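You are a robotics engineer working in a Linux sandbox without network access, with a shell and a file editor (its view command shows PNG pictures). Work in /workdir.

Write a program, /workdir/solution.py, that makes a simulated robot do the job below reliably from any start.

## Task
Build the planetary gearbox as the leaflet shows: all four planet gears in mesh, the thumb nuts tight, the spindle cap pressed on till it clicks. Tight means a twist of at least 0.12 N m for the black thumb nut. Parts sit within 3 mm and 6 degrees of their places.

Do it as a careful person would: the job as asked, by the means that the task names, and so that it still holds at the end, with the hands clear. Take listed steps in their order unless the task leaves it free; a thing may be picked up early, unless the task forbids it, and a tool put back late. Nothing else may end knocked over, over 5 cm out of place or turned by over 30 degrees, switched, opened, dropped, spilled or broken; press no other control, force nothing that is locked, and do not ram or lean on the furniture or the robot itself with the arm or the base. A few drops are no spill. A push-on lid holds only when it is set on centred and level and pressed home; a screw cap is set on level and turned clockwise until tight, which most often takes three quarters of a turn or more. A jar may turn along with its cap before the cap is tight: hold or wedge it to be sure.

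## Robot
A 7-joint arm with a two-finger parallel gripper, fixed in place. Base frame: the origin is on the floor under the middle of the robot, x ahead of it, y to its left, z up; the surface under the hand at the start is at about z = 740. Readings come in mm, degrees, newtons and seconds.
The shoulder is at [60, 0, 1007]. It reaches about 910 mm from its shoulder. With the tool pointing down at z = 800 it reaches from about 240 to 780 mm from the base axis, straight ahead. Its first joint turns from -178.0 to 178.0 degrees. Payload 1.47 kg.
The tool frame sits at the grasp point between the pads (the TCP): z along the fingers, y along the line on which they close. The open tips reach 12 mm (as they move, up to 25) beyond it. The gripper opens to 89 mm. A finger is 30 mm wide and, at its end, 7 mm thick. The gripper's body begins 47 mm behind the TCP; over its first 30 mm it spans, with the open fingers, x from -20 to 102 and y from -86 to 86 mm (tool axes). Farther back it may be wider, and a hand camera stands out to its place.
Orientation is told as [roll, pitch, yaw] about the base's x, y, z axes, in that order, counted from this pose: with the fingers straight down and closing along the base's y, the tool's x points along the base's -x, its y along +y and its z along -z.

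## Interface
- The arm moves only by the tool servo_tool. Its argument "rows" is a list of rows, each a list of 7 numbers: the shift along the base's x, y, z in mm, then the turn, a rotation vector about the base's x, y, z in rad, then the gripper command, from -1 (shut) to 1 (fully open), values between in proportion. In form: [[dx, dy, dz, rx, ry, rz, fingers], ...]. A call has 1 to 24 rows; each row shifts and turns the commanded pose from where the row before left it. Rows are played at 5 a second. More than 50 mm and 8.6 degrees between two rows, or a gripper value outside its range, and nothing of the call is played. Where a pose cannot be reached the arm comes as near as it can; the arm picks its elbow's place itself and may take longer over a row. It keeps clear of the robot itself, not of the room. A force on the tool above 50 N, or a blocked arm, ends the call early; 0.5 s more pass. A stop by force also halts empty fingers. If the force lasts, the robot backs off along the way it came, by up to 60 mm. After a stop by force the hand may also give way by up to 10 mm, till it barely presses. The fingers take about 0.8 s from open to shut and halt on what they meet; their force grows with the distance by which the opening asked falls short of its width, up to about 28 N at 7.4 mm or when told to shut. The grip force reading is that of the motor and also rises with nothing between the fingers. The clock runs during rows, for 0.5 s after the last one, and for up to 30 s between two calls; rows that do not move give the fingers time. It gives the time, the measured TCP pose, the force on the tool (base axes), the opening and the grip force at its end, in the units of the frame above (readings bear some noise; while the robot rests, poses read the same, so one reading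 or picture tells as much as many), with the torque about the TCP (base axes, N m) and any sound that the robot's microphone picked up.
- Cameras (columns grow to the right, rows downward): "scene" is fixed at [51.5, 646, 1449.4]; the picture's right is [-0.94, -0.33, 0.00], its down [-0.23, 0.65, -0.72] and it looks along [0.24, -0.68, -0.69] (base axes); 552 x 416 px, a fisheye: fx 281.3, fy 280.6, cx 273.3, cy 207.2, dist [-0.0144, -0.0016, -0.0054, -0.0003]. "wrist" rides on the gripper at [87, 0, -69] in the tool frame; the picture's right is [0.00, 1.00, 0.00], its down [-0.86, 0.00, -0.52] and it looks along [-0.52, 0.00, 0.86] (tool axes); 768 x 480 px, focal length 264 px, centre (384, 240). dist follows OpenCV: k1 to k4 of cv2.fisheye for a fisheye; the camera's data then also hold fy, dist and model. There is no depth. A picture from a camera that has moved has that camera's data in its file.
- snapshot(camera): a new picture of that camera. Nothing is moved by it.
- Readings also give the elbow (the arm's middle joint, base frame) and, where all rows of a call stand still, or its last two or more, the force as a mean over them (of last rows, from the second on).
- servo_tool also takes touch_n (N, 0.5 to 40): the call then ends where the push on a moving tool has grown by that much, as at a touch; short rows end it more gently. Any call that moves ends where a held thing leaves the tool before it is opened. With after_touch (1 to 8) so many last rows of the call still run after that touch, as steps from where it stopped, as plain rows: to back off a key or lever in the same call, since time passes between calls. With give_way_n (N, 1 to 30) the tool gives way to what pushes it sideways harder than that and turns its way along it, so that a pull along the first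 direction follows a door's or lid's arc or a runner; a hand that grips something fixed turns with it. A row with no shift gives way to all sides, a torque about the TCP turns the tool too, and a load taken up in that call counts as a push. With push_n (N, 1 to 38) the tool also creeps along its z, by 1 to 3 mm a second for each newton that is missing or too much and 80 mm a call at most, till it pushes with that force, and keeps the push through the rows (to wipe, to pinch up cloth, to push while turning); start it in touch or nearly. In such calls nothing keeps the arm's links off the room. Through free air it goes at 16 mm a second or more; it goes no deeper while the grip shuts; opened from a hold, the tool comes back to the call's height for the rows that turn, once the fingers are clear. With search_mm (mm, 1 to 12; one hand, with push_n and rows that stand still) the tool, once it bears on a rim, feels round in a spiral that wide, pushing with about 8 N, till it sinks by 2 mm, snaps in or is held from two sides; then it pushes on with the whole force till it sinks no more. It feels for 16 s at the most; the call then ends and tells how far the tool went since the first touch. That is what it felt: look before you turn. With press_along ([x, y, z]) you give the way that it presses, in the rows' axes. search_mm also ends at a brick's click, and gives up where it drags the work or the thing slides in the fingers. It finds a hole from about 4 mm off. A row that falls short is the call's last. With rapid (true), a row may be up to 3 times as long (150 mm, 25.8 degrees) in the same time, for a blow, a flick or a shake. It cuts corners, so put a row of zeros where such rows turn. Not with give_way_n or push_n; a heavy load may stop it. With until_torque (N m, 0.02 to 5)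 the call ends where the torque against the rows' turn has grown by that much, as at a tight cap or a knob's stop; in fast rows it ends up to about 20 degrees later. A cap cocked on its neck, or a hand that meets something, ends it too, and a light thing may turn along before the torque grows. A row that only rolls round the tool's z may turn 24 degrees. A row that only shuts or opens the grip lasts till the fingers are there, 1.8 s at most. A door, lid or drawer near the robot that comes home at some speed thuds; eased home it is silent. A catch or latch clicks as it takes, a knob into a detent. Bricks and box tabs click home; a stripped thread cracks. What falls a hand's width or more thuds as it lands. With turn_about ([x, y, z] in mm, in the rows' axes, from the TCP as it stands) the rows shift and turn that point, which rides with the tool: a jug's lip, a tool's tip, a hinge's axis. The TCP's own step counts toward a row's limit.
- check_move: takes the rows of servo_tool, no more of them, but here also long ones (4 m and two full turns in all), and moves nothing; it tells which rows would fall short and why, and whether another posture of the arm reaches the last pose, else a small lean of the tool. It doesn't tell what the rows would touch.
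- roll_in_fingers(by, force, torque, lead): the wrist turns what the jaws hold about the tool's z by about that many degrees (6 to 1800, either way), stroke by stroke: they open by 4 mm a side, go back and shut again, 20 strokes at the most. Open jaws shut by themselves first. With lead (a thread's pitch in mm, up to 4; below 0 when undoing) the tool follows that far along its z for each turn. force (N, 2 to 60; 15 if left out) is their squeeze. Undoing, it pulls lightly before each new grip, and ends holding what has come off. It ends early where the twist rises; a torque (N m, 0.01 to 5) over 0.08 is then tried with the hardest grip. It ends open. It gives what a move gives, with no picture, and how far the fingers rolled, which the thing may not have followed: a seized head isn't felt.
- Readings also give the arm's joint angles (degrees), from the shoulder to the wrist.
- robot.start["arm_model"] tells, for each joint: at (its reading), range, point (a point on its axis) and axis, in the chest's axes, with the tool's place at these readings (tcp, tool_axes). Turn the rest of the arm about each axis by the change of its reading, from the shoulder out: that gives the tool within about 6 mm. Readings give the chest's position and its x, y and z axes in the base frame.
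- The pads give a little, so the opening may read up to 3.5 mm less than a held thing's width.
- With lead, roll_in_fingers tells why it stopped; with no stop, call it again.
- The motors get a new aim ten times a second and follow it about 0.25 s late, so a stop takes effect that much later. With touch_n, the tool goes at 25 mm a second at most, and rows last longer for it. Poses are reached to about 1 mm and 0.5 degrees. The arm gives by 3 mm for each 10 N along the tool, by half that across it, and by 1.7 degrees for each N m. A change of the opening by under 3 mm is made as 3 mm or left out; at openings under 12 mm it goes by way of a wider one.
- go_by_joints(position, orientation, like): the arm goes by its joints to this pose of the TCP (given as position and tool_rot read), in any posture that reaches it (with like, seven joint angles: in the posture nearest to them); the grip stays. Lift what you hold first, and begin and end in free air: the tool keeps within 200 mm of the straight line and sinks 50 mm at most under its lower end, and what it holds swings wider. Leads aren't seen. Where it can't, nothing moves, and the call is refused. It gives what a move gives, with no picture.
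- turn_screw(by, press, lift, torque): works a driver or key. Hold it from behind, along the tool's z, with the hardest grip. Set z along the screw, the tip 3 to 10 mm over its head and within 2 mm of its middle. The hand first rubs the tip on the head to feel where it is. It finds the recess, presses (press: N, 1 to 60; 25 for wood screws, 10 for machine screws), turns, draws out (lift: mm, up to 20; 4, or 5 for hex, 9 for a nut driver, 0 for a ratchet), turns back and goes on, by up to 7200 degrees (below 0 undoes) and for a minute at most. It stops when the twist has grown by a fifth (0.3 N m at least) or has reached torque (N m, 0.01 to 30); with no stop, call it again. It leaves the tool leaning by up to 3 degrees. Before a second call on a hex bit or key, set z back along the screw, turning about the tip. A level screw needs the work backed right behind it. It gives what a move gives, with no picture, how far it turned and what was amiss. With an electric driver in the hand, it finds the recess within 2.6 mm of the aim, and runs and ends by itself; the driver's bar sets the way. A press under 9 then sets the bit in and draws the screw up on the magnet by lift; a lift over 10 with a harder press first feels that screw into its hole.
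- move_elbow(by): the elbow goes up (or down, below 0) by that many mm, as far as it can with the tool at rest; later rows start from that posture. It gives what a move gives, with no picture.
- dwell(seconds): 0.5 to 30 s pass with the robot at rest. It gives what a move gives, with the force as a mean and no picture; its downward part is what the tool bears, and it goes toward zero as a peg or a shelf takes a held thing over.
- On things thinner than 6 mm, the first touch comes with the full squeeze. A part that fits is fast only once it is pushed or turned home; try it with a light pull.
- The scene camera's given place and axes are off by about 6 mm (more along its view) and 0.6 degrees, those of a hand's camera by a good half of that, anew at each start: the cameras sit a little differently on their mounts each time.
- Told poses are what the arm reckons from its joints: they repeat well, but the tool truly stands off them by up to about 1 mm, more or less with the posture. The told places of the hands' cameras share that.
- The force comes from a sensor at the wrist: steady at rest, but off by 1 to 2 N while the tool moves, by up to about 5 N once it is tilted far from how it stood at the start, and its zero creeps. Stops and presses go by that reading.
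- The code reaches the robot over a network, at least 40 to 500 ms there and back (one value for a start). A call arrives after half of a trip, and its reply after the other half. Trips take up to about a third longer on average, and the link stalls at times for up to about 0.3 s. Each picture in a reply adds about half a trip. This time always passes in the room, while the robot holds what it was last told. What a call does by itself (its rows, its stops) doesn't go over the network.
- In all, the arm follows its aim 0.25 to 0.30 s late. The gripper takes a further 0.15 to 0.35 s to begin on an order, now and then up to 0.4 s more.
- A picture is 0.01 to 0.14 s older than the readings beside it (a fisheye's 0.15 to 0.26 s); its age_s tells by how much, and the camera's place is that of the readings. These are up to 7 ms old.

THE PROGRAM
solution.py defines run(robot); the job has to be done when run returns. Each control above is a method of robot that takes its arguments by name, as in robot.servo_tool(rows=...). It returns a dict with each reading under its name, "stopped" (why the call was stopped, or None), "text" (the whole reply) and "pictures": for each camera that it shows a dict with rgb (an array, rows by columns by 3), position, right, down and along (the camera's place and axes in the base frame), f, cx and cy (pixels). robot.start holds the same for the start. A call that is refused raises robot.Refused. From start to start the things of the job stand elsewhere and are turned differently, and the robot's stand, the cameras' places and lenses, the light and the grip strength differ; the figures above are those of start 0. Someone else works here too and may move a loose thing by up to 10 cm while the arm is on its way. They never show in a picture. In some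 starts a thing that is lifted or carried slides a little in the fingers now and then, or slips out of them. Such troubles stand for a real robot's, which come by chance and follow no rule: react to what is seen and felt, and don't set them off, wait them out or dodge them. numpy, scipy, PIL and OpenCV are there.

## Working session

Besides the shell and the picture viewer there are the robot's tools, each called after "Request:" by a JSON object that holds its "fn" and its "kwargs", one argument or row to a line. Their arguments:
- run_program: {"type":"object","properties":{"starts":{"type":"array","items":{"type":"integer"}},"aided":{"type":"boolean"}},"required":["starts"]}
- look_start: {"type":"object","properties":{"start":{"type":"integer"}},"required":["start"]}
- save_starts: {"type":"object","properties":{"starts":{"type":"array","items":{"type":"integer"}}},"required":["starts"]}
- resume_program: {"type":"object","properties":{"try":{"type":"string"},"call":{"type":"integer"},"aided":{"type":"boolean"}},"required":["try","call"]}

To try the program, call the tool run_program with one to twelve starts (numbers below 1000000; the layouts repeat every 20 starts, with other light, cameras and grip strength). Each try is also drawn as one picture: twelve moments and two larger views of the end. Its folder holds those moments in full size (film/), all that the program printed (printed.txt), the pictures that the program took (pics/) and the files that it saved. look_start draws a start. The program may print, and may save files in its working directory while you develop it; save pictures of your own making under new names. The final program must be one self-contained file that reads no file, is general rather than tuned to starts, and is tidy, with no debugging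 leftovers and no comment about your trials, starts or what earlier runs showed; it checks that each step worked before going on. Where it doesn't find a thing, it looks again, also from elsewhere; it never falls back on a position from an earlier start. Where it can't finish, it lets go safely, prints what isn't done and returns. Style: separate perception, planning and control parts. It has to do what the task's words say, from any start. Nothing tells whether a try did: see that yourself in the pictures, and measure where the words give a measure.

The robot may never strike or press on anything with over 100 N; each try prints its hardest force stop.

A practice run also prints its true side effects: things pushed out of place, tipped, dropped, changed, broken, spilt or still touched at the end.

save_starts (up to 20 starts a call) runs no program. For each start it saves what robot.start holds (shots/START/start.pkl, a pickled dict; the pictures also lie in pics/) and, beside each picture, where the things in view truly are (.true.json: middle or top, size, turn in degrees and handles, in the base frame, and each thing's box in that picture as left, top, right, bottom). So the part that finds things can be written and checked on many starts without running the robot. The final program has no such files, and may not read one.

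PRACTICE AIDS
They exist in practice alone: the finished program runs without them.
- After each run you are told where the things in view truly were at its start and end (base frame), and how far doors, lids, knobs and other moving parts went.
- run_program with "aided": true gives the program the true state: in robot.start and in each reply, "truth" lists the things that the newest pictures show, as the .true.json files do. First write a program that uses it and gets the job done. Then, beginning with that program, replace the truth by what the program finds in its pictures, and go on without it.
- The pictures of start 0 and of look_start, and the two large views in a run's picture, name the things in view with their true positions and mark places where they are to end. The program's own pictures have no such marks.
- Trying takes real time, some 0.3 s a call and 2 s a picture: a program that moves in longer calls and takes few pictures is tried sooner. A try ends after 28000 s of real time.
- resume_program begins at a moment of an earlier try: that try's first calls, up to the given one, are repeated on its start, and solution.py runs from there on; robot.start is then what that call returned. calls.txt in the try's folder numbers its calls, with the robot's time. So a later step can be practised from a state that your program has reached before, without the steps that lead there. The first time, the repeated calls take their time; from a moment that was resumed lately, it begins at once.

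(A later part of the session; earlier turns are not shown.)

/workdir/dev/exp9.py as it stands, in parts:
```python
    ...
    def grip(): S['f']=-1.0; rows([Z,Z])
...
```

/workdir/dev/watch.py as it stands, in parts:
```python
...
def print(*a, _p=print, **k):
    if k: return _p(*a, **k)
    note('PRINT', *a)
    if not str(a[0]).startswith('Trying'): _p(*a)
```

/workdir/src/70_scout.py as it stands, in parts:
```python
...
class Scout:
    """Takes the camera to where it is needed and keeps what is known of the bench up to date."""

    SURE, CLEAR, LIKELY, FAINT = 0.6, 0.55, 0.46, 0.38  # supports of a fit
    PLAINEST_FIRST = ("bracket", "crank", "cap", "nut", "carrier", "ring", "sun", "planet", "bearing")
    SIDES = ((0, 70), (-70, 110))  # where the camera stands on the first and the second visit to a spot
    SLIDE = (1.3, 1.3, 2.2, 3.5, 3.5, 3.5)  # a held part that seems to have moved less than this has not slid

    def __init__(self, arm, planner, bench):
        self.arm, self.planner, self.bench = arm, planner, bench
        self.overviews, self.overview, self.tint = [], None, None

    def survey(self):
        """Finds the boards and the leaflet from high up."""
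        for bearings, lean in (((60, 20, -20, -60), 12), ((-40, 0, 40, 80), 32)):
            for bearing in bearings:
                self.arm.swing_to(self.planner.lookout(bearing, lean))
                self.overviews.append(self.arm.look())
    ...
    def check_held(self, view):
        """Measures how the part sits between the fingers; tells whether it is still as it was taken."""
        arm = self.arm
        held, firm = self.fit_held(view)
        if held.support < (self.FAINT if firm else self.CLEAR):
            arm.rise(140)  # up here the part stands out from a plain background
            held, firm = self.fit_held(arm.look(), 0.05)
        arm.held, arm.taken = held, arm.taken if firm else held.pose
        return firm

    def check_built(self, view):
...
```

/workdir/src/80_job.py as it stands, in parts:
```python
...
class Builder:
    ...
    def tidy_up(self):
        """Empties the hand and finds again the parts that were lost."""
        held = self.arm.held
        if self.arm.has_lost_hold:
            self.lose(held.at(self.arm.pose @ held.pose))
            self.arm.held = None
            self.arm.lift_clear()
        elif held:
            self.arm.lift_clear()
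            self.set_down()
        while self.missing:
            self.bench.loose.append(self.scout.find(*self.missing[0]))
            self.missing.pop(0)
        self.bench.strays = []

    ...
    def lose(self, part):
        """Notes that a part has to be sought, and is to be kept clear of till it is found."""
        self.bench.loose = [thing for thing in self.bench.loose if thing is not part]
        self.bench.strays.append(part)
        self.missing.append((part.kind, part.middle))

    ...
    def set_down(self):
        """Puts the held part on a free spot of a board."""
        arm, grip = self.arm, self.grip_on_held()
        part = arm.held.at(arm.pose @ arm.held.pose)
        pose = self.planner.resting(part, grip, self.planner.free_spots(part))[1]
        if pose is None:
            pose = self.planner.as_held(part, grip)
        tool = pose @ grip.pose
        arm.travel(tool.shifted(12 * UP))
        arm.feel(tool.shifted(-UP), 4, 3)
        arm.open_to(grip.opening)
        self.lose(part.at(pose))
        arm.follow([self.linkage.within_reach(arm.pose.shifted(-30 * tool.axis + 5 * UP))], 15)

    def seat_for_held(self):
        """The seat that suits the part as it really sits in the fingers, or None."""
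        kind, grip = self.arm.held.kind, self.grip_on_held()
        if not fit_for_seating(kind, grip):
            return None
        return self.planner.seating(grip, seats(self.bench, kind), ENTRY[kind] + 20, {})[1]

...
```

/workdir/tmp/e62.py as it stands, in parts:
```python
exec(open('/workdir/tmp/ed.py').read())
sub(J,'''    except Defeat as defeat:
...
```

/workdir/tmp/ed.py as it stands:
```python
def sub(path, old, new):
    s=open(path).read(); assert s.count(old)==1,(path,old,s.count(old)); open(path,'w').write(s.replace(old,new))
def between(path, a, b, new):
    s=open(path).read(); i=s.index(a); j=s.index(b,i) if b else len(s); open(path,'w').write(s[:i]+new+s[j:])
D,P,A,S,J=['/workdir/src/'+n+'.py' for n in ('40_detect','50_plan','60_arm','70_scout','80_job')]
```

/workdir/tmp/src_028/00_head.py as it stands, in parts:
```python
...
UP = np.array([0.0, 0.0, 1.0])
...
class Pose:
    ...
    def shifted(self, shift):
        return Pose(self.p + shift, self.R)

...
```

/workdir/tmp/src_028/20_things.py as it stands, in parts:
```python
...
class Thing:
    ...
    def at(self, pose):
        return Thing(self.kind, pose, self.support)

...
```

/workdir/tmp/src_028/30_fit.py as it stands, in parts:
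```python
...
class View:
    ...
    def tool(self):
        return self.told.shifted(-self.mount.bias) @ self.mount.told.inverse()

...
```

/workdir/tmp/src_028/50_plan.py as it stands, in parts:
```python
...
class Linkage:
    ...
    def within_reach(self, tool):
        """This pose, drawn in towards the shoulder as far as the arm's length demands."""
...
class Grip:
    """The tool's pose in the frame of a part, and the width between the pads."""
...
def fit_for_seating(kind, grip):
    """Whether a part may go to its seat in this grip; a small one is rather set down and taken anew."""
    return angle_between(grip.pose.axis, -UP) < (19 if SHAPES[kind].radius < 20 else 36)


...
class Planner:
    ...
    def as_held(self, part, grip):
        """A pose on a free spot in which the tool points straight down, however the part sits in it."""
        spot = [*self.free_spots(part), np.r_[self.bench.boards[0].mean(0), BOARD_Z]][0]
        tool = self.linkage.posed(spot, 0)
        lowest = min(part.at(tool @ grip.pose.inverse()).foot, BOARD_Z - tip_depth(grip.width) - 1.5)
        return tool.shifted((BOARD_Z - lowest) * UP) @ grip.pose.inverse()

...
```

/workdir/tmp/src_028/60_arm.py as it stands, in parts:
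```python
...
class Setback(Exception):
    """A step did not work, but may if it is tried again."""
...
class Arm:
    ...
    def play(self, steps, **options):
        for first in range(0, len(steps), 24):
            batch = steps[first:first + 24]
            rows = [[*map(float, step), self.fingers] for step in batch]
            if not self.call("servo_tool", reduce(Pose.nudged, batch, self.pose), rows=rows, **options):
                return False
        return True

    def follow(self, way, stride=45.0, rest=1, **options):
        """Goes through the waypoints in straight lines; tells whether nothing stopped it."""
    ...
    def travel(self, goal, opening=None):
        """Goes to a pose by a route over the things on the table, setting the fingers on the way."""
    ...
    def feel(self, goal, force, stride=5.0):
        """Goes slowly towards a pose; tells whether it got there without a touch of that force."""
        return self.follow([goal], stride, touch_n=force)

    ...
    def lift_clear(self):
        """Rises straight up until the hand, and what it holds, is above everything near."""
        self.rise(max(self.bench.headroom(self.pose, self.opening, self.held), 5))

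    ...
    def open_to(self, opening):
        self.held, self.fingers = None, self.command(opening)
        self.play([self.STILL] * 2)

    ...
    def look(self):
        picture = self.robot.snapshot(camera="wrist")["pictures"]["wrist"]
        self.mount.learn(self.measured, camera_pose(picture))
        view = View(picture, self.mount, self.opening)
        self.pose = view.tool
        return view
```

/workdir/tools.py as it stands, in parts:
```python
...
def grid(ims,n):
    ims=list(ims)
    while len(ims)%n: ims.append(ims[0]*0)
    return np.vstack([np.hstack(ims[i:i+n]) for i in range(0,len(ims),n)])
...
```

```bash
cd /workdir; python - <<'E'
import re,glob,collections,numpy as np
d=collections.defaultdict(list)
for r in sorted(glob.glob('runs/03[12]_start*')):
    k=None
    for l in open(r+'/log.txt'):
        m=re.search(r'== choose \((\w+)',l)
        if m:k=m[1]
        m=re.search(r'== check_held +-> (\w+) .* s(\S+) cpu',l)
        if m: d[k].append((float(m[2]),r[-3:],m[1][0]))
for k,v in d.items():
    v.sort(); print(k,len(v),'median',v[len(v)//2][0],v[:9])
E
grep -n "support" src/30_fit.py src/20_things.py | head -20; cat src/20_things.py | sed -n 1,78p
```

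```text
bearing 49 median 0.75 [(0.52, '173', 'T'), (0.58, '162', 'T'), (0.58, '173', 'F'), (0.67, '173', 'T'), (0.69, '162', 'T'), (0.7, '157', 'T'), (0.71, '148', 'T'), (0.71, '148', 'T'), (0.71, '161', 'T')]
carrier 48 median 0.67 [(0.56, '173', 'T'), (0.57, '173', 'T'), (0.6, '162', 'T'), (0.62, '155', 'T'), (0.63, '161', 'T'), (0.63, '167', 'T'), (0.64, '162', 'T'), (0.64, '172', 'T'), (0.65, '157', 'T')]
ring 55 median 0.76 [(0.09, '171', 'T'), (0.09, '171', 'T'), (0.1, '171', 'T'), (0.1, '171', 'T'), (0.68, '161', 'T'), (0.73, '161', 'T'), (0.73, '162', 'T'), (0.74, '155', 'T'), (0.74, '162', 'T')]
sun 54 median 0.66 [(0.57, '173', 'T'), (0.58, '173', 'T'), (0.59, '155', 'T'), (0.59, '161', 'T'), (0.59, '162', 'T'), (0.59, '162', 'T'), (0.6, '155', 'T'), (0.6, '158', 'T'), (0.6, '161', 'T')]
planet 205 median 0.6 [(0.46, '155', 'T'), (0.46, '173', 'T'), (0.48, '155', 'T'), (0.48, '162', 'T'), (0.48, '162', 'T'), (0.48, '163', 'T'), (0.49, '162', 'T'), (0.49, '172', 'T'), (0.49, '173', 'T')]
bracket 50 median 0.72 [(0.64, '155', 'T'), (0.64, '157', 'T'), (0.65, '161', 'T'), (0.65, '162', 'T'), (0.65, '163', 'T'), (0.65, '173', 'T'), (0.66, '147', 'T'), (0.66, '148', 'T'), (0.66, '172', 'T')]
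nut 153 median 0.64 [(0.49, '155', 'T'), (0.49, '173', 'T'), (0.51, '161', 'T'), (0.51, '173', 'T'), (0.52, '147', 'T'), (0.52, '155', 'T'), (0.53, '148', 'T'), (0.53, '158', 'T'), (0.53, '162', 'T')]
crank 57 median 0.64 [(0.55, '161', 'T'), (0.56, '148', 'T'), (0.56, '155', 'T'), (0.56, '173', 'T'), (0.57, '162', 'T'), (0.58, '148', 'T'), (0.58, '155', 'T'), (0.58, '158', 'T'), (0.59, '155', 'T')]
cap 53 median 0.61 [(0.49, '173', 'T'), (0.5, '148', 'T'), (0.5, '161', 'T'), (0.5, '172', 'T'), (0.51, '148', 'T'), (0.51, '148', 'T'), (0.52, '148', 'T'), (0.52, '173', 'T'), (0.54, '147', 'T')]
src/20_things.py:10:    def __init__(self, kind, pose, support=0.0):
src/20_things.py:11:        self.kind, self.shape, self.pose, self.support = kind, SHAPES[kind], pose, support
src/20_things.py:14:        return Thing(self.kind, pose, self.support)


PERIOD = {"base": 360, "carrier": 90, "ring": 120, "sun": 60, "planet": 30, "bracket": 120, "crank": 360,
          "bearing": 0, "nut": 0, "cap": 0}  # the turn after which a part looks the same; 0 if it is round


class Thing:
    """A part at a pose, with how well the pictures bore that pose out (0 to 1)."""

    def __init__(self, kind, pose, support=0.0):
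        self.kind, self.shape, self.pose, self.support = kind, SHAPES[kind], pose, support

    def at(self, pose):
        return Thing(self.kind, pose, self.support)

    @property
    def middle(self):
        return self.pose([0, 0, self.shape.height / 2])

    @property
    def foot(self):
        return self.pose(self.shape.corners)[:, 2].min()

    @cached_property
    def skin(self):
        return self.pose(self.shape.skin)

    def hides(self, points, eye):
        local = self.pose.inverse()
        return self.shape.hides(local(points), local(eye))


# =============================================================================
# The hand, as boxes (low corner, high corner) in the tool's frame
# =============================================================================

FULL_OPENING = 89.0
PALM = np.array([[(-20, -56, -80), (20, 56, -47)], [(-38, -55, -150), (38, 55, -77)],
                 [(-62, -25, -130), (0, 25, -85)], [(-48, -48, -270), (48, 48, -150)]], float)
CAMERA_HOUSING = np.array([[(62, -35, -100), (105, 35, -56)], [(0, -25, -150), (80, 25, -82)]], float)
FINGER = np.array([[(-15, 0, -40), (15, 7, 0)], [(-10, 0, -40), (10, 15, -17)],
                   [(-15, 2, -50), (15, 29, -40)], [(-18, 2, -95), (18, 42, -50)]], float)
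BOX_CORNERS = np.array([[x, y, z] for x in (0, 1) for y in (0, 1) for z in (0, 1)])


def tip_depth(opening):
    """How far the fingertips reach beyond the TCP; they swing on links of 55 mm."""
    return np.sqrt(55.0 ** 2 - (opening / 2 - 8.94) ** 2) - 29.84


def finger_boxes(opening):
    left = FINGER + [0, opening / 2, tip_depth(opening)]
    return np.vstack([left, np.sort(left * [1, -1, 1], axis=1)])


def hand_boxes(opening):
    return np.vstack([finger_boxes(opening), PALM, CAMERA_HOUSING])


def box_corners(boxes):
    return boxes[:, :1] + BOX_CORNERS * (boxes[:, 1:] - boxes[:, :1])


def box_points(boxes):
    """Points that fill the boxes, at most 12 mm apart."""
    grids = (np.meshgrid(*(np.linspace(low, high, int((high - low) / 12) + 2) for low, high in box.T)) for box in boxes)
    return np.vstack([np.stack(grid, -1).reshape(-1, 3) for grid in grids])


def box_distance(boxes, points):
    """The distance from each point to the nearest box (negative inside)."""
    beyond = np.abs(points[:, None] - boxes.mean(1)) - (boxes[:, 1] - boxes[:, 0]) / 2
    return (np.linalg.norm(np.maximum(beyond, 0), axis=2) + np.minimum(beyond.max(2), 0)).min(1)


def tool_down(camera_heading):
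    """The tool's axes when it points straight down with its camera on that side."""
    return np.c_[towards(camera_heading), towards(camera_heading - 90), -UP]
```

```bash
cd /workdir; cp -r src tmp/src_032; cat > tmp/e60.py <<'E'
exec(open('/workdir/tmp/ed.py').read())
sub(S,'''    SURE, CLEAR, LIKELY, FAINT = 0.6, 0.55, 0.46, 0.38  # supports of a fit
''','''    SURE, CLEAR, LIKELY, FAINT, ABSENT = 0.6, 0.55, 0.46, 0.38, 0.28  # supports of a fit
''')
sub(S,'''        self.overviews, self.overview, self.tint = [], None, None

''','''        self.overviews, self.overview, self.tint = [], None, None

    @property
    def sees_held(self):
        return self.arm.held.support > self.ABSENT

''')
sub(S,'''        arm.held, arm.taken = held, arm.taken if firm else held.pose
        return firm
''','''        arm.held, arm.taken = held, arm.taken if firm else held.pose
        return firm and self.sees_held
''')
sub(J,'''        arm.lift_clear()
        self.scout.check_held(arm.look())

    def grip_on_held''','''        arm.lift_clear()
        self.scout.check_held(arm.look())
        if not self.scout.sees_held:
            self.release(tool)
            raise Setback(f"the {part.kind} was not seen in the fingers as it was meant to be taken")

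    def grip_on_held''')
between(J,'''        if pose is None:
            pose = self.planner.as_held''','''    def seat_for_held''','''        self.release((pose or self.planner.as_held(part, grip)) @ grip.pose)

    def release(self, tool):
        """Lowers the held part until it stands, with the tool at about this pose, and lets go of it."""
        arm, part = self.arm, self.arm.held.at(tool @ self.arm.held.pose)
        arm.travel(tool.shifted((12 if self.scout.sees_held else 35) * UP))
        arm.feel(tool.shifted(-UP), 4, 3)
        arm.open_to(arm.held_width + Grip.SLACK)
        self.lose(part)
        arm.follow([self.linkage.within_reach(arm.pose.shifted(-30 * tool.axis + 5 * UP))], 15)

''')
sub(J,'''        if not fit_for_seating(kind, grip):
''','''        if not (self.scout.sees_held and fit_for_seating(kind, grip)):
''')
E
python tmp/e60.py; diff -r tmp/src_032 src; awk '/== choose \(crank/{f=1} /== choose \(cap/{f=0} f{print}' runs/032_start165/log.txt | grep -v "snap" | sed -E 's/ q \[[^]]*\]//; s/servo_tool //' | cut -c1-170 | awk '/==|!!/{print; next} /touch_n|search/{print}' | head -90
```

```text
diff -r tmp/src_032/70_scout.py src/70_scout.py
10c10
<     SURE, CLEAR, LIKELY, FAINT = 0.6, 0.55, 0.46, 0.38  # supports of a fit
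---
>     SURE, CLEAR, LIKELY, FAINT, ABSENT = 0.6, 0.55, 0.46, 0.38, 0.28  # supports of a fit
18a19,22
>     @property
>     def sees_held(self):
>         return self.arm.held.support > self.ABSENT
> 
163c167
<         return firm
---
>         return firm and self.sees_held
diff -r tmp/src_032/80_job.py src/80_job.py
174a175,177
>         if not self.scout.sees_held:
>             self.release(tool)
>             raise Setback(f"the {part.kind} was not seen in the fingers as it was meant to be taken")
184,187c187,192
<         if pose is None:
<             pose = self.planner.as_held(part, grip)
<         tool = pose @ grip.pose
<         arm.travel(tool.shifted(12 * UP))
---
>         self.release((pose or self.planner.as_held(part, grip)) @ grip.pose)
> 
>     def release(self, tool):
>         """Lowers the held part until it stands, with the tool at about this pose, and lets go of it."""
>         arm, part = self.arm, self.arm.held.at(tool @ self.arm.held.pose)
>         arm.travel(tool.shifted((12 if self.scout.sees_held else 35) * UP))
189,190c194,195
<         arm.open_to(grip.opening)
<         self.lose(part.at(pose))
---
>         arm.open_to(arm.held_width + Grip.SLACK)
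>         self.lose(part)
196c201
<         if not fit_for_seating(kind, grip):
---
>         if not (self.scout.sees_held and fit_for_seating(kind, grip)):
[852s #431] == choose (crank) -> (<crank p[587.22 179.37 748.36] yaw-74.9 tilt0.4 s0.75>, <grip w26 c0.0 lean0 p[ 0.   0.  26.2]>, True)  cpu0.7
[860s #434] == seen crank [ 0.2  0.1 -0.2] [ 0.1 -0.  -0. ] s0.65
[864s #436]    {'touch_n': 5, 'n': 6, 'd': [-0.1, 0.1, -25.0]} -> [587.1, 178.7, 774.3] [0.2, -0.1, 105.0] F [0.6, -0.2, 0.8] T [0.01, 0.1, 0.0] w 35.2 0.1   
[867s #439] == fit_held  -> (<crank p[-0.05 -0.22 26.36] yaw-172.2 tilt180.0 s0.66>, True)  cpu0.0
[867s #439] == check_held  -> True p[-0.  -0.2 26.4] axis[0. 0.] yaw-0.2 s0.66 cpu0.0
[872s #441] == fit_held  -> (<crank p[-0.04 -0.17 26.36] yaw7.1 tilt179.8 s0.62>, True)  cpu0.0
[872s #441] == check_held  -> True p[-0.  -0.2 26.4] axis[-0.   0.2] yaw-0.6 s0.62 cpu0.0
[872s #441] == check_built  -> True [('base', [402.4, 268.1], -15.3, 0.74), ('carrier', [403.1, 268.7], 2.1, 0.51), ('sun', [402.9, 268.4], -1.5, 0.56)] cpu0.2
[876s #443]    {'touch_n': 6, 'n': 7, 'd': [0.0, 0.0, -16.0]} -> [402.5, 268.3, 830.6] [0.5, -0.2, 162.8] F [0.5, -0.2, 1.5] T [0.04, 0.1, 0.0] w 25.5 25.7 {'stopped in r
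[876s #443] == lower  -> 7.24  cpu0.0
[879s #445]    {'touch_n': 13, 'n': 8, 'd': [0.0, 0.0, -12.7]} -> [403.0, 268.7, 829.9] [0.0, 0.3, 162.2] F [0.4, 0.1, 1.2] T [-0.01, 0.03, 0.0] w 26.0 25.7 {'stopped in 
[879s #445] == lower  -> 6.54  cpu0.0
[883s #447]    {'touch_n': 8, 'n': 8, 'd': [0.0, 0.0, -12.0]} -> [402.2, 267.8, 829.6] [0.2, -0.1, 167.7] F [0.3, 0.1, 1.6] T [0.0, 0.11, 0.01] w 25.5 25.8 {'stopped in r
[883s #447] == lower  -> 6.24  cpu0.0
[886s #449]    {'touch_n': 8, 'n': 7, 'd': [0.0, 0.0, -11.7]} -> [402.5, 268.8, 829.7] [0.2, 0.0, 157.9] F [0.6, 0.1, 0.8] T [-0.03, 0.09, 0.01] w 25.5 25.8 {'stopped in 
[886s #449] == lower  -> 6.34  cpu0.0
[889s #451]    {'touch_n': 8, 'n': 7, 'd': [0.0, 0.0, -11.8]} -> [402.6, 267.0, 829.3] [0.1, 0.0, 162.4] F [0.7, 1.0, 0.7] T [-0.06, 0.1, 0.0] w 25.5 26.1 {'stopped in ro
[889s #451] == lower  -> 5.94  cpu0.0
[892s #453]    {'touch_n': 8, 'n': 7, 'd': [0.0, 0.0, -11.4]} -> [401.5, 268.2, 829.0] [0.6, -0.1, 162.8] F [0.4, 0.1, 0.6] T [-0.03, 0.08, 0.0] w 25.5 26.3 {'stopped in 
[892s #453] == lower  -> 5.64  cpu0.0
[895s #455]    {'touch_n': 8, 'n': 7, 'd': [0.0, 0.0, -11.1]} -> [403.1, 268.9, 829.0] [0.1, 0.0, 162.3] F [0.3, 0.2, 0.9] T [-0.03, 0.06, 0.0] w 25.5 25.9 {'stopped in r
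[895s #455] == lower  -> 5.64  cpu0.0
[898s #457]    {'touch_n': 8, 'n': 7, 'd': [0.0, 0.0, -11.1]} -> [402.0, 268.2, 828.1] [0.1, 0.0, 162.8] F [0.4, -0.1, 2.0] T [0.01, 0.08, 0.0] w 25.5 25.7 {'stopped in r
[898s #457] == lower  -> 4.74  cpu0.0
[902s #459]    {'touch_n': 13, 'n': 7, 'd': [0.0, 0.0, -10.2]} -> [402.1, 267.1, 828.1] [0.1, 0.0, 162.9] F [0.6, 0.2, 2.3] T [0.0, 0.11, 0.0] w 25.5 25.6 {'stopped in ro
[902s #459] == lower  -> 4.74  cpu0.0
[905s #461]    {'touch_n': 8, 'n': 7, 'd': [0.0, 0.0, -10.2]} -> [401.6, 267.0, 828.2] [0.4, 0.0, 167.5] F [0.6, -0.4, 1.0] T [0.04, 0.12, -0.01] w 25.5 26.0 {'stopped in
[905s #461] == lower  -> 4.84  cpu0.0
[909s #463]    {'touch_n': 8, 'n': 7, 'd': [0.0, -0.0, -10.3]} -> [402.5, 267.5, 828.0] [0.4, -0.1, 157.6] F [0.3, 0.1, 1.3] T [0.01, 0.06, 0.0] w 25.5 25.5 {'stopped in 
[909s #463] == lower  -> 4.64  cpu0.0
[912s #465]    {'touch_n': 8, 'n': 7, 'd': [0.0, 0.0, -10.1]} -> [402.7, 267.4, 828.0] [-0.1, 0.0, 162.6] F [0.2, -0.1, 1.6] T [-0.02, 0.08, -0.01] w 25.5 25.9 {'stopped 
[912s #465] == lower  -> 4.64  cpu0.0
[915s #467]    {'touch_n': 8, 'n': 7, 'd': [0.0, 0.0, -10.1]} -> [401.0, 268.0, 828.3] [0.4, -0.1, 162.6] F [0.2, -0.2, 1.8] T [0.01, 0.09, -0.01] w 25.5 26.1 {'stopped i
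[915s #467] == lower  -> 4.94  cpu0.0
[918s #469]    {'touch_n': 8, 'n': 7, 'd': [0.0, 0.0, -10.4]} -> [402.3, 268.0, 828.1] [0.2, 0.1, 162.6] F [0.6, 0.0, 1.3] T [-0.01, 0.13, -0.01] w 25.5 26.2 {'stopped in
[918s #469] == lower  -> 4.74  cpu0.0
[921s #471]    {'touch_n': 8, 'n': 7, 'd': [0.0, 0.0, -10.2]} -> [402.0, 266.6, 828.0] [0.2, 0.1, 162.6] F [0.6, 0.6, 1.4] T [-0.09, 0.13, 0.0] w 25.5 25.8 {'stopped in r
[921s #471] == lower  -> 4.64  cpu0.0
[924s #473]    {'touch_n': 8, 'n': 7, 'd': [0.0, 0.0, -10.1]} -> [401.6, 267.3, 828.1] [0.3, 0.1, 162.6] F [0.3, 0.1, 1.4] T [-0.05, 0.09, -0.01] w 25.5 25.8 {'stopped in
[924s #473] == lower  -> 4.74  cpu0.0
[928s #475]    {'touch_n': 8, 'n': 7, 'd': [0.0, 0.0, -10.2]} -> [401.9, 266.8, 828.0] [0.1, 0.2, 162.7] F [0.4, 0.1, 1.4] T [0.0, 0.09, -0.01] w 25.5 26.5 {'stopped in r
[928s #475] == lower  -> 4.64  cpu0.0
[931s #477]    {'touch_n': 8, 'n': 7, 'd': [0.0, 0.0, -10.1]} -> [404.1, 267.3, 821.4] [0.0, -0.2, 162.6] F [0.0, -0.3, 5.0] T [-0.06, 0.07, -0.01] w 25.5 26.0   
[931s #477] == lower  -> -1.96  cpu0.0
[931s #478] == seen crank [-0.7  0.4  1.6] [ 0.6  1.  -4.6] s0.46
[934s #479]    {'touch_n': 8, 'n': 6, 'd': [0.1, 0.2, 0.0]} -> [404.2, 267.7, 821.5] [0.3, -0.1, 168.2] F [0.8, -1.3, 5.3] T [-0.02, 0.08, -0.03] w 25.5 26.3   
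[934s #480] == seen crank [-0.2 -0.4  2.3] [-5.1  4.  -3.3] s0.34
[936s #482] == fit_held  -> (<crank p[-0.15 -0.19 24.01] yaw86.7 tilt178.9 s0.60>, False)  cpu0.1
[936s #482] == check_held  -> False p[-0.1 -0.2 24. ] axis[-0.8  0.8] yaw4.0 s0.60 cpu0.1
[936s #482] !! SETBACK the crank tipped in the fingers
[945s #485]    {'touch_n': 4, 'n': 6, 'd': [0.0, 0.0, -13.0]} -> [564.5, 145.8, 774.8] [0.5, -0.8, 124.4] F [0.7, 0.0, 0.5] T [-0.03, 0.11, 0.0] w 25.5 26.2   
[956s #493] == inspect (crank, [563.62 146.5 ], (0, 70)) -> <crank p[564.07 146.37 748.4 ] yaw-60.5 tilt0.5 s0.76>  cpu1.2
[956s #493] == find  -> <crank p[564.07 146.37 748.4 ] yaw-60.5 tilt0.5 s0.76>  cpu1.5
[962s #497] == check_built  -> True [('base', [403.1, 266.9], -15.3, 0.74), ('carrier', [403.5, 267.8], -0.7, 0.7), ('sun', [403.5, 267.9], 0.3, 0.76)] cpu0.1
[962s #497] == choose (crank) -> (<crank p[564.07 146.37 748.4 ] yaw-60.5 tilt0.5 s0.76>, <grip w26 c0.0 lean0 p[ 0.   0.  26.2]>, True)  cpu0.6
[968s #499] == seen crank [-0.2 -0.1 -0.2] [ 0.2 -0.  -0.2] s0.68
[972s #501]    {'touch_n': 5, 'n': 6, 'd': [-0.2, 0.1, -25.0]} -> [564.8, 146.7, 774.3] [0.5, -0.2, 119.2] F [0.2, 0.1, 0.7] T [-0.03, 0.03, -0.01] w 35.2 0.0   
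[975s #504] == fit_held  -> (<crank p[ 0.04 -0.1  26.49] yaw99.4 tilt179.9 s0.66>, True)  cpu0.0
[975s #504] == check_held  -> True p[ 0.  -0.1 26.5] axis[ 0. -0.] yaw0.3 s0.66 cpu0.0
[980s #506] == fit_held  -> (<crank p[ 0.06 -0.13 26.48] yaw16.7 tilt179.7 s0.63>, True)  cpu0.0
[980s #506] == check_held  -> True p[ 0.1 -0.1 26.5] axis[-0.   0.3] yaw0.2 s0.63 cpu0.0
[980s #506] == check_built  -> True [('base', [402.3, 268.4], -15.3, 0.74), ('carrier', [403.1, 268.6], -0.2, 0.67), ('sun', [402.6, 269.0], -3.7, 0.46)] cpu0.2
[984s #508]    {'touch_n': 6, 'n': 7, 'd': [-0.0, 0.0, -16.0]} -> [403.1, 268.2, 830.1] [0.1, 0.0, 161.3] F [0.5, -0.1, 0.8] T [-0.02, 0.11, 0.0] w 25.5 26.2 {'stopped in
[984s #508] == lower  -> 6.62  cpu0.0
[988s #510]    {'touch_n': 13, 'n': 8, 'd': [0.0, 0.0, -12.1]} -> [402.6, 268.7, 827.4] [0.4, -0.1, 161.2] F [0.0, 0.2, 1.7] T [-0.06, 0.08, -0.01] w 25.5 26.1 {'stopped 
[988s #510] == lower  -> 3.92  cpu0.0
[991s #512]    {'touch_n': 13, 'n': 6, 'd': [0.0, 0.0, -9.4]} -> [402.5, 268.8, 827.2] [0.4, -0.1, 161.2] F [0.0, -0.5, 1.4] T [-0.04, 0.1, -0.02] w 25.5 26.5 {'stopped i
[991s #512] == lower  -> 3.72  cpu0.0
[994s #514]    {'touch_n': 8, 'n': 6, 'd': [0.0, 0.0, -9.2]} -> [402.5, 268.8, 827.3] [0.4, -0.1, 166.4] F [0.1, 0.1, 1.2] T [-0.05, 0.1, -0.02] w 25.5 25.9 {'stopped in 
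[994s #514] == lower  -> 3.82  cpu0.0
[997s #516]    {'touch_n': 8, 'n': 6, 'd': [0.0, 0.0, -9.3]} -> [402.0, 268.7, 828.2] [0.5, 0.0, 156.1] F [-0.2, -0.1, 1.2] T [-0.03, 0.06, -0.01] w 25.5 25.9 {'stopped i
[997s #516] == lower  -> 4.72  cpu0.0
[1001s #518]    {'touch_n': 8, 'n': 7, 'd': [0.0, 0.0, -10.2]} -> [403.3, 267.9, 825.2] [0.0, 0.0, 161.0] F [0.3, 0.0, 0.6] T [0.02, 0.12, -0.01] w 25.5 25.7 {'stopped in
[1001s #518] == lower  -> 1.72  cpu0.0
[1001s #519] == seen crank [-0.2 -0.7  1.1] [0.5 0.8 0.9] s0.32
[1003s #521] == fit_held  -> (<crank p[ 0.85  0.04 25.12] yaw-176.1 tilt165.7 s0.63>, False)  cpu0.3
[1003s #521] == check_held  -> False p[ 0.9  0.  25.1] axis[-14.2  -0.9] yaw3.4 s0.63 cpu0.3
[1003s #521] !! SETBACK the crank tipped in the fingers
[1012s #524]    {'touch_n': 4, 'n': 6, 'd': [0.0, 0.0, -13.0]} -> [565.7, 142.1, 775.4] [-0.2, -4.0, 123.7] F [0.4, 0.3, 1.3] T [-0.04, 0.07, 0.0] w 25.5 25.3   
[1023s #532] == inspect (crank, [565.12 143.5 ], (0, 70)) -> <crank p[565.04 143.06 747.75] yaw-61.3 tilt0.3 s0.76>  cpu1.2
[1023s #532] == find  -> <crank p[565.04 143.06 747.75] yaw-61.3 tilt0.3 s0.76>  cpu1.5
[1029s #536] == check_built  -> True [('base', [403.0, 267.1], -15.3, 0.74), ('carrier', [403.4, 267.9], -1.2, 0.71), ('sun', [403.3, 268.0], -6.9, 0.77)] cpu0.1
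[1029s #536] == choose (crank) -> (<crank p[565.04 143.06 747.75] yaw-61.3 tilt0.3 s0.76>, <grip w26 c0.0 lean0 p[ 0.   0.  26.2]>, True)  cpu0.9
[1036s #538] == seen crank [-0.1  0.5 -0. ] [ 0.2 -0.  -0.3] s0.67
[1040s #540]    {'touch_n': 5, 'n': 7, 'd': [-0.1, 0.1, -25.0]} -> [565.5, 143.8, 773.7] [0.4, -0.3, 118.6] F [0.7, 0.0, 0.5] T [0.01, 0.11, -0.01] w 34.5 0.0   
[1043s #543] == fit_held  -> (<crank p[ 0.46 -0.05 26.48] yaw-37.4 tilt179.9 s0.65>, True)  cpu0.0
[1043s #543] == check_held  -> True p[ 0.5 -0.  26.5] axis[-0.  -0.1] yaw0.9 s0.65 cpu0.0
[1048s #545] == fit_held  -> (<crank p[ 0.45 -0.11 26.5 ] yaw-2.6 tilt179.9 s0.60>, True)  cpu0.1
[1048s #545] == check_held  -> True p[ 0.5 -0.1 26.5] axis[0.  0.1] yaw0.9 s0.60 cpu0.1
[1048s #545] == check_built  -> True [('base', [402.4, 268.2], -15.2, 0.74), ('carrier', [403.1, 268.7], -2.2, 0.63), ('sun', [402.7, 268.6], -13.0, 0.52)] cpu0.2
```

```bash
cd /workdir; grep -n "#44[1-3]\]" runs/032_start165/log.txt | cut -c1-200; sed -n 440,446p runs/032_start165/calls.txt | cut -c1-200; grep -n "crank\|\"sun\"\|hexagon" src/15_parts.py; cat > solution.py <<'E'
import numpy as np
def run(robot):
    s = robot.start
    cmd = np.array(s['position'], float); P0 = cmd.copy()
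    G = -1.0
    def go(goal, stride, rest, **o):
        nonlocal cmd
        d = np.array(goal) - cmd; n = int(np.linalg.norm(d) / stride) + 1
        r = robot.servo_tool(rows=[[*map(float, d / n), 0, 0, 0, G]] * n + [[0, 0, 0, 0, 0, 0, G]] * rest, **o)
        cmd = np.array(r['position'], float) if r['stopped'] else np.array(goal, float)
        return r
    out = open('grid.txt', 'w')
    print(P0, s['tool_rot'], s['grip_width'], s['ft_force'])
    for dy in np.arange(-2.0, 1.01, 0.5):
        for dx in np.arange(-1.0, 2.51, 0.5):
            a = go([P0[0] + dx, P0[1] + dy, 833], 10, 1)
            r = go([P0[0] + dx, P0[1] + dy, 828.9], 1.5, 3)
            print(dx, dy, *a['position'], *r['position'], *r['ft_force'], *r['torque'], *r['tool_rot'], r['grip_width'], file=out, flush=True)
            go([P0[0] + dx, P0[1] + dy, 833], 10, 0)
E
```

```text
629:[872s #441]   snap 88
630:[872s #441] == fit_held  -> (<crank p[-0.04 -0.17 26.36] yaw7.1 tilt179.8 s0.62>, True)  cpu0.0
631:[872s #441] == check_held  -> True p[-0.  -0.2 26.4] axis[-0.   0.2] yaw-0.6 s0.62 cpu0.0
632:[872s #441] == check_built  -> True [('base', [402.4, 268.1], -15.3, 0.74), ('carrier', [403.1, 268.7], 2.1, 0.51), ('sun', [402.9, 268.4], -1.5, 0.56)] cpu0.2
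633:[874s #442]    servo_tool {'n': 4, 'd': [-0.6, 0.9, -15.8]} -> [402.1, 268.2, 835.8] [0.5, -0.2, 162.7] F [0.49, -0.07, 1.01] T [0.02, 0.05, 0.0] w 25.5 26.3 q [10, 6, 28, 134, -5, 41, 59]   
634:[876s #443]    servo_tool {'touch_n': 6, 'n': 7, 'd': [0.0, 0.0, -16.0]} -> [402.5, 268.3, 830.6] [0.5, -0.2, 162.8] F [0.5, -0.2, 1.5] T [0.04, 0.1, 0.0] w 25.5 25.7 q [10, 7, 28, 134, -5, 40, 59
635:[876s #443] == lower  -> 7.24  cpu0.0
440 872.0 s servo_tool
441 872.3 s snapshot
442 874.4 s servo_tool
443 875.9 s servo_tool
444 877.4 s servo_tool
445 879.4 s servo_tool
446 880.9 s servo_tool
30:    "sun": Shape([Prism(GEAR, 0, 14), rod(9, 13, 33.8), Prism(circle(8.35, count=6), 33, 42)], [rod(4.4, 0, 42)],
36:    "crank": Shape([Prism(hull(circle(13), circle(8, (30, 0))), 0, 8), rod(7.5, 7, 32, (30, 0), tip=(6, 2))],
39:    "hexagon": Shape([Prism(circle(8.35, count=6), 33.8, 42)], spacing=0.6),  # the top of the sun by itself
```

Request:
{"fn": "resume_program", "kwargs": {
  "try": "032_start165",
  "call": 442
}}

```text
start 165: the program ran to its end; ended at 1117 s after 168 calls; force stops 0; side effects: gb crank is still touched; picture: runs/033_start165/film.png
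truly, at the start (base frame, mm): gearbox base middle [403.0, 269.0, 778.0], turned -15.0 degrees; thrust bearing middle [221.0, 314.0, 759.0], turned -40.0 degrees; planet carrier middle [286.0, 367.0, 761.0], turned 157.0 degrees; ring gear middle [140.0, 526.0, 768.0], turned -74.0 degrees; sun gear middle [172.0, 357.0, 770.0], turned -40.0 degrees; planet gear middle [75.0, 436.0, 760.0], turned -40.0 degrees; planet gear middle [123.0, 396.0, 760.0], turned -40.0 degrees; planet gear middle [579.0, 64.0, 760.0], turned -66.0 degrees; planet gear middle [642.0, 29.0, 760.0], turned -103.0 degrees; top bracket middle [667.0, 108.0, 753.0], turned -34.0 degrees; gearbox crank middle [591.0, 167.0, 765.0], turned -75.0 degrees; black thumb nut middle [459.0, 61.0, 756.0], turned 12.0 degrees; black thumb nut middle [515.0, 26.0, 756.0], turned -52.0 degrees; black thumb nut middle [571.0, 15.0, 756.0], turned -34.0 degrees; spindle cap middle [623.0, -20.0, 756.0], turned -34.0 degrees; gear board middle [199.0, 436.0, 750.0], turned -40.0 degrees
truly, at the end (base frame, mm): gearbox base middle [404.0, 268.0, 778.0], turned -15.0 degrees; planet carrier middle [404.0, 268.0, 769.0], turned 165.0 degrees; ring gear middle [409.0, 262.0, 769.0], turned -135.0 degrees; sun gear middle [404.0, 268.0, 784.0], turned -19.0 degrees; planet gear middle [427.0, 261.0, 774.0], turned -149.0 degrees; planet gear middle [381.0, 274.0, 774.0], turned -149.0 degrees; planet gear middle [410.0, 291.0, 775.0], turned 1.0 degrees; planet gear middle [397.0, 245.0, 774.0], turned -27.0 degrees; top bracket middle [407.0, 281.0, 793.0], turned -15.0 degrees; gearbox crank middle [416.0, 265.0, 821.0], turned -23.0 degrees; black thumb nut middle [418.0, 320.0, 803.0], turned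 -13.0 degrees; black thumb nut middle [351.0, 254.0, 803.0], turned -76.0 degrees; black thumb nut middle [442.0, 230.0, 803.0], turned -69.0 degrees; spindle cap middle [623.0, -20.0, 756.0], turned -34.0 degrees; cover board middle [594.0, 99.0, 744.0], turned -34.0 degrees; gearbox leaflet middle [616.0, 456.0, 873.0], turned -39.0 degrees
[402.1 268.2 835.7] [0.5, -0.2, 162.7] 25.5 [0.2, -0.2, 1.0]
```

```bash
cd /workdir; python - <<'E'
import numpy as np
np.set_printoptions(linewidth=200,suppress=True,precision=2)
g=np.loadtxt('runs/033_start165/grid.txt')
for r in g: print(r[:2],r[2:4]-[402.1,268.2],r[5:7]-[402.1,268.2],r[7],r[8:11],r[11:14],r[16])
E
```

```text
[-1. -2.] [-1. -2.] [-0.3 -1.5] 830.5 [-0.3 -0.2  4.2] [-0.01  0.06  0.  ] 162.8
[-0.5 -2. ] [-0.4 -2.5] [ 0.1 -1.5] 830.4 [ 0.2 -0.8  4. ] [0.1  0.11 0.  ] 162.8
[ 0. -2.] [-0.1 -1.8] [ 0.2 -1.3] 830.5 [-0.6 -0.7  5.3] [0.01 0.08 0.  ] 162.8
[ 0.5 -2. ] [ 0.3 -1.7] [ 0.5 -1.4] 830.5 [-0.5 -0.6  4.9] [0.01 0.09 0.  ] 162.8
[ 1. -2.] [ 0.5 -1.6] [ 1.8 -1.7] 830.6 [ 0.  -0.2  3.8] [-0.02  0.06  0.  ] 162.7
[ 1.5 -2. ] [ 1.9 -1.7] [ 2.5 -1.4] 830.4 [-0.4 -0.1  5.2] [-0.03  0.07  0.  ] 162.8
[ 2. -2.] [ 1.4 -1.9] [ 2.8 -1.5] 830.4 [ 0.8 -0.5  4.1] [0.04 0.12 0.  ] 162.7
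[ 2.5 -2. ] [ 3.1 -1.6] [ 3.5 -1.8] 830.3 [-0.1  0.1  4.9] [ 0.02  0.12 -0.01] 162.8
[-1.  -1.5] [-1.2 -0.8] [-0.5 -0.8] 830.4 [-0.5  0.3  4.9] [-0.02  0.06  0.  ] 162.8
[-0.5 -1.5] [-0.9 -1.8] [-0.1 -1. ] 830.4 [ 0.3 -0.3  4.7] [-0.05  0.17  0.  ] 162.7
[ 0.  -1.5] [-0.2 -1.1] [ 0.3 -0.9] 830.6 [-0.2  0.4  5. ] [-0.03  0.11 -0.01] 162.8
[ 0.5 -1.5] [ 0.1 -1.1] [ 1.1 -0.8] 830.4 [-0.6  0.2  6.6] [-0.05  0.13 -0.01] 162.8
[ 1.  -1.5] [ 0.5 -1.6] [ 1.1 -1. ] 827.5 [0.8 0.3 0.4] [-0.06  0.13 -0.01] 162.7
[ 1.5 -1.5] [ 2.  -1.7] [ 2.5 -0.6] 830.2 [ 0.3 -1.2  6. ] [-0.04  0.16  0.  ] 162.7
[ 2.  -1.5] [ 1.7 -1.4] [ 2.8 -0.6] 829.5 [ 0.1 -0.4  5.3] [-0.03  0.12  0.  ] 162.7
[ 2.5 -1.5] [ 2.4 -1.4] [ 3.4 -1. ] 828.9 [0.5 0.6 3.7] [-0.11  0.14  0.  ] 162.8
[-1. -1.] [-0.8 -1.4] [-0.4 -0.2] 830.2 [-1.   0.1  6.2] [-0.09  0.02 -0.01] 162.8
[-0.5 -1. ] [-0.7 -0.8] [0.5 0. ] 830.1 [-0.4 -0.8  6.5] [-0.05  0.09 -0.01] 162.7
[ 0. -1.] [ 0.1 -1. ] [ 1.1 -0.4] 830.0 [-0.4 -1.   6.9] [-0.05  0.12 -0.01] 162.7
[ 0.5 -1. ] [ 0.5 -1.1] [ 1.2 -0.7] 829.9 [ 0.  -1.1  6.6] [-0.09  0.01 -0.01] 162.7
[ 1. -1.] [ 0.7 -0.7] [1.9 0.3] 829.7 [-0.2 -0.4  6.6] [-0.03  0.09 -0.01] 162.7
[ 1.5 -1. ] [ 1.5 -1.4] [ 2.3 -0.3] 829.2 [0.2 0.1 5.8] [-0.1   0.19  0.  ] 162.7
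[ 2. -1.] [ 1.9 -1.3] [ 2.7 -0.3] 828.7 [-0.1  0.6  4.3] [-0.05  0.13 -0.01] 162.8
[ 2.5 -1. ] [ 2.3 -1.2] [ 2.8 -0.6] 829.0 [-0.5 -0.6  4.9] [-0.04  0.13  0.  ] 162.7
[-1.  -0.5] [-1.1 -0.3] [-0.2  0.2] 829.3 [-0.7 -1.3  7. ] [-0.01  0.11 -0.01] 162.7
[-0.5 -0.5] [-0.4 -0.5] [0.2 0.1] 829.3 [-0.2 -1.4  7. ] [-0.09  0.04 -0.01] 162.7
[ 0.  -0.5] [-0.4 -0.4] [ 0.6 -0.2] 829.4 [-1.1 -0.6  7. ] [-0.14  0.08 -0.02] 162.7
[ 0.5 -0.5] [ 0.5 -0.3] [1.1 0.1] 829.4 [-0.5 -1.   7.1] [-0.1   0.15 -0.03] 162.7
[ 1.  -0.5] [ 1.1 -1.1] [ 1.2 -0.1] 826.1 [0.8 0.2 0.5] [-0.03  0.14 -0.01] 162.7
[ 1.5 -0.5] [ 0.8 -0.3] [ 2.8 -0.2] 829.3 [ 0.1 -0.7  6.4] [-0.09  0.07 -0.01] 162.7
[ 2.  -0.5] [ 1.5 -0.4] [ 2.3 -0.1] 829.2 [-1.7 -1.1  6.7] [-0.1   0.11 -0.01] 162.7
[ 2.5 -0.5] [2.1 0. ] [ 3.3 -0.1] 829.3 [-0.2 -1.9  6.6] [-0.11  0.13 -0.01] 162.6
[-1.  0.] [-0.7  0.2] [-0.1  0.8] 829.3 [ 0.3 -0.8  6.8] [-0.08  0.07 -0.02] 162.7
[-0.5  0. ] [-0.6 -0.3] [0.4 0.1] 829.2 [-0.5 -1.3  6.4] [-0.05  0.13 -0.02] 162.7
[0. 0.] [0.3 0.3] [0.7 0.7] 829.0 [-1.  -2.4  8.6] [-0.13  0.1  -0.02] 162.7
[0.5 0. ] [0.  0.3] [0.8 0.6] 829.0 [-1.7 -2.1  8.9] [-0.1   0.17 -0.01] 162.7
[1. 0.] [0.5 0.5] [1.7 1.2] 828.8 [-1.8 -1.5  8.4] [-0.07  0.14  0.  ] 162.7
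[1.5 0. ] [1.1 0.4] [2.1 0.8] 829.0 [-1.4 -0.6  8.5] [-0.05  0.17 -0.02] 162.8
[2. 0.] [ 1.8 -0.1] [2.9 0.9] 828.7 [-1.3 -1.1  7.9] [-0.09  0.15 -0.02] 162.7
[2.5 0. ] [ 2.2 -0.2] [3.6 0.6] 829.0 [-1.5 -1.1  8.3] [-0.08  0.14 -0.02] 162.7
[-1.   0.5] [-0.8  0.5] [-0.1  1.4] 829.1 [-1.  -0.9  8.5] [-0.08  0.02 -0.02] 162.7
[-0.5  0.5] [-0.3  0.5] [0.5 1.1] 829.0 [-0.5 -0.9  7.8] [-0.08  0.09 -0.02] 162.7
[0.  0.5] [-0.1  0.1] [1.  1.5] 828.8 [-0.1 -1.6  8.3] [-0.03  0.13  0.  ] 162.7
[0.5 0.5] [0.5 0.6] [1.6 1.2] 828.5 [-0.7 -1.4  8.3] [-0.06  0.12 -0.01] 162.7
[1.  0.5] [1.1 0.3] [1.6 1. ] 828.7 [-1.1 -1.5  8. ] [-0.13  0.11  0.  ] 162.7
[1.5 0.5] [1.5 1. ] [1.9 1.2] 828.7 [-1.5 -0.4  8.2] [-0.05  0.15 -0.01] 162.8
[2.  0.5] [1.7 0.8] [2.9 1.8] 828.9 [-1.5 -1.2  8.2] [-0.04  0.15 -0.01] 162.7
[2.5 0.5] [2.6 0.5] [3.6 1.4] 828.8 [-1.1 -1.1  7.9] [-0.09  0.18  0.  ] 162.7
[-1.  1.] [-0.9  1.5] [-0.2  1.8] 828.9 [-2.7 -1.2 10.9] [-0.09  0.06 -0.02] 162.8
[-0.5  1. ] [-0.7  1.8] [-0.1  1.7] 828.8 [-1.9 -0.9 11.5] [-0.12  0.1  -0.01] 162.8
[0. 1.] [-0.3  1.7] [0.4 1.9] 828.8 [-1.9 -0.8 11.1] [-0.08  0.12 -0.01] 162.8
[0.5 1. ] [0.1 1.5] [0.7 1.7] 828.7 [-1.8 -1.1 11.3] [-0.05  0.14 -0.01] 162.8
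[1. 1.] [0.8 1.4] [1.4 2. ] 828.8 [-1.9 -0.8 11.2] [-0.11  0.1  -0.01] 162.8
[1.5 1. ] [1.1 1.6] [1.6 2. ] 828.6 [-2.1 -0.6 10.7] [-0.12  0.07 -0.01] 162.8
[2. 1.] [1.7 1.7] [2.5 2.2] 828.8 [-2.1 -0.9 11. ] [-0.05  0.12  0.  ] 162.8
[2.5 1. ] [2.2 1.7] [2.9 2.2] 828.8 [-2.1 -0.5 11.1] [-0.1   0.14 -0.01] 162.8
```

```bash
cd /workdir; cat > solution.py <<'E'
import numpy as np
def run(robot):
    s = robot.start
    cmd = np.array(s['position'], float); P0 = cmd.copy()
    G = -1.0
    def play(steps, **o):
        nonlocal cmd
        r = robot.servo_tool(rows=[[*map(float, d), G] for d in steps], **o)
        cmd = np.array(r['position'], float) if r['stopped'] else cmd + np.sum(steps, 0)[:3]
        return r
    def go(goal, stride, rest, **o):
        d = np.array(goal) - cmd; n = int(np.linalg.norm(d) / stride) + 1
        return play([np.r_[d / n, 0, 0, 0]] * n + [np.zeros(6)] * rest, **o)
    out = open('grid.txt', 'w')
    def log(*a): print(*a, file=out, flush=True)
    def show(r): return f"{np.round(np.array(r['position'])-[402.1,268.2,0],1)} F{np.round(r['ft_force'],1)} T{np.round(r['torque'],2)} {r['tool_rot'][2]} {(r['stopped'] or '')[:30]}"
    t = np.sqrt(np.arange(0, 49) / 48)
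    R, turns = 2.0, 4
    sp = np.c_[R * t * np.cos(2 * np.pi * turns * t), R * t * np.sin(2 * np.pi * turns * t)]
    for dx, dy in ((0, 0), (1.5, 0), (-0.6, -1.3), (0.5, -2.4), (1.8, -1.6), (0.3, 0.4)):
        log('== start', dx, dy)
        go([P0[0] + dx, P0[1] + dy, 835], 10, 1)
        r = go([P0[0] + dx, P0[1] + dy, 826], 1.0, 1, touch_n=3)
        log('touch', show(r))
        z0 = r['position'][2]
        c = cmd.copy()
        r = go([c[0], c[1], z0 - 1.5], 1.0, 1); log('press', show(r))
        st = np.diff(sp, axis=0)
        for i in range(0, 48, 4):
            r = play([np.r_[d, 0, 0, 0, 0] for d in st[i:i + 4]])
            log(i, show(r))
            if r['position'][2] < z0 - 1.3: break
        r = go([*r['position'][:2], z0 - 6], 1.0, 1, touch_n=4); log('deep', show(r))
        go([cmd[0], cmd[1], 835], 5, 0)
E
```

```text
(no output)
```

Request:
{"fn": "resume_program", "kwargs": {
  "try": "032_start165",
  "call": 442
}}

```text
start 165: the program ran to its end; ended at 990 s after 68 calls; force stops 0; side effects: gb crank is still touched; picture: runs/034_start165/film.png
truly, at the start (base frame, mm): gearbox base middle [403.0, 269.0, 778.0], turned -15.0 degrees; thrust bearing middle [221.0, 314.0, 759.0], turned -40.0 degrees; planet carrier middle [286.0, 367.0, 761.0], turned 157.0 degrees; ring gear middle [140.0, 526.0, 768.0], turned -74.0 degrees; sun gear middle [172.0, 357.0, 770.0], turned -40.0 degrees; planet gear middle [75.0, 436.0, 760.0], turned -40.0 degrees; planet gear middle [123.0, 396.0, 760.0], turned -40.0 degrees; planet gear middle [579.0, 64.0, 760.0], turned -66.0 degrees; planet gear middle [642.0, 29.0, 760.0], turned -103.0 degrees; top bracket middle [667.0, 108.0, 753.0], turned -34.0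 degrees; gearbox crank middle [591.0, 167.0, 765.0], turned -75.0 degrees; black thumb nut middle [459.0, 61.0, 756.0], turned 12.0 degrees; black thumb nut middle [515.0, 26.0, 756.0], turned -52.0 degrees; black thumb nut middle [571.0, 15.0, 756.0], turned -34.0 degrees; spindle cap middle [623.0, -20.0, 756.0], turned -34.0 degrees; gear board middle [199.0, 436.0, 750.0], turned -40.0 degrees
truly, at the end (base frame, mm): gearbox base middle [403.0, 268.0, 778.0], turned -15.0 degrees; planet carrier middle [403.0, 267.0, 769.0], turned 165.0 degrees; ring gear middle [409.0, 262.0, 769.0], turned -135.0 degrees; sun gear middle [403.0, 268.0, 784.0], turned -17.0 degrees; planet gear middle [426.0, 261.0, 774.0], turned -149.0 degrees; planet gear middle [380.0, 274.0, 774.0], turned -149.0 degrees; planet gear middle [409.0, 291.0, 774.0], turned 1.0 degrees; planet gear middle [396.0, 244.0, 774.0], turned -28.0 degrees; top bracket middle [407.0, 281.0, 793.0], turned -15.0 degrees; gearbox crank middle [416.0, 264.0, 825.0], turned -17.0 degrees; black thumb nut middle [417.0, 320.0, 803.0], turned -13.0 degrees; black thumb nut middle [351.0, 254.0, 803.0], turned -76.0 degrees; black thumb nut middle [441.0, 229.0, 803.0], turned -69.0 degrees; spindle cap middle [623.0, -20.0, 756.0], turned -34.0 degrees; cover board middle [594.0, 99.0, 744.0], turned -34.0 degrees; gearbox leaflet middle [616.0, 456.0, 873.0], turned -39.0 degrees
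```

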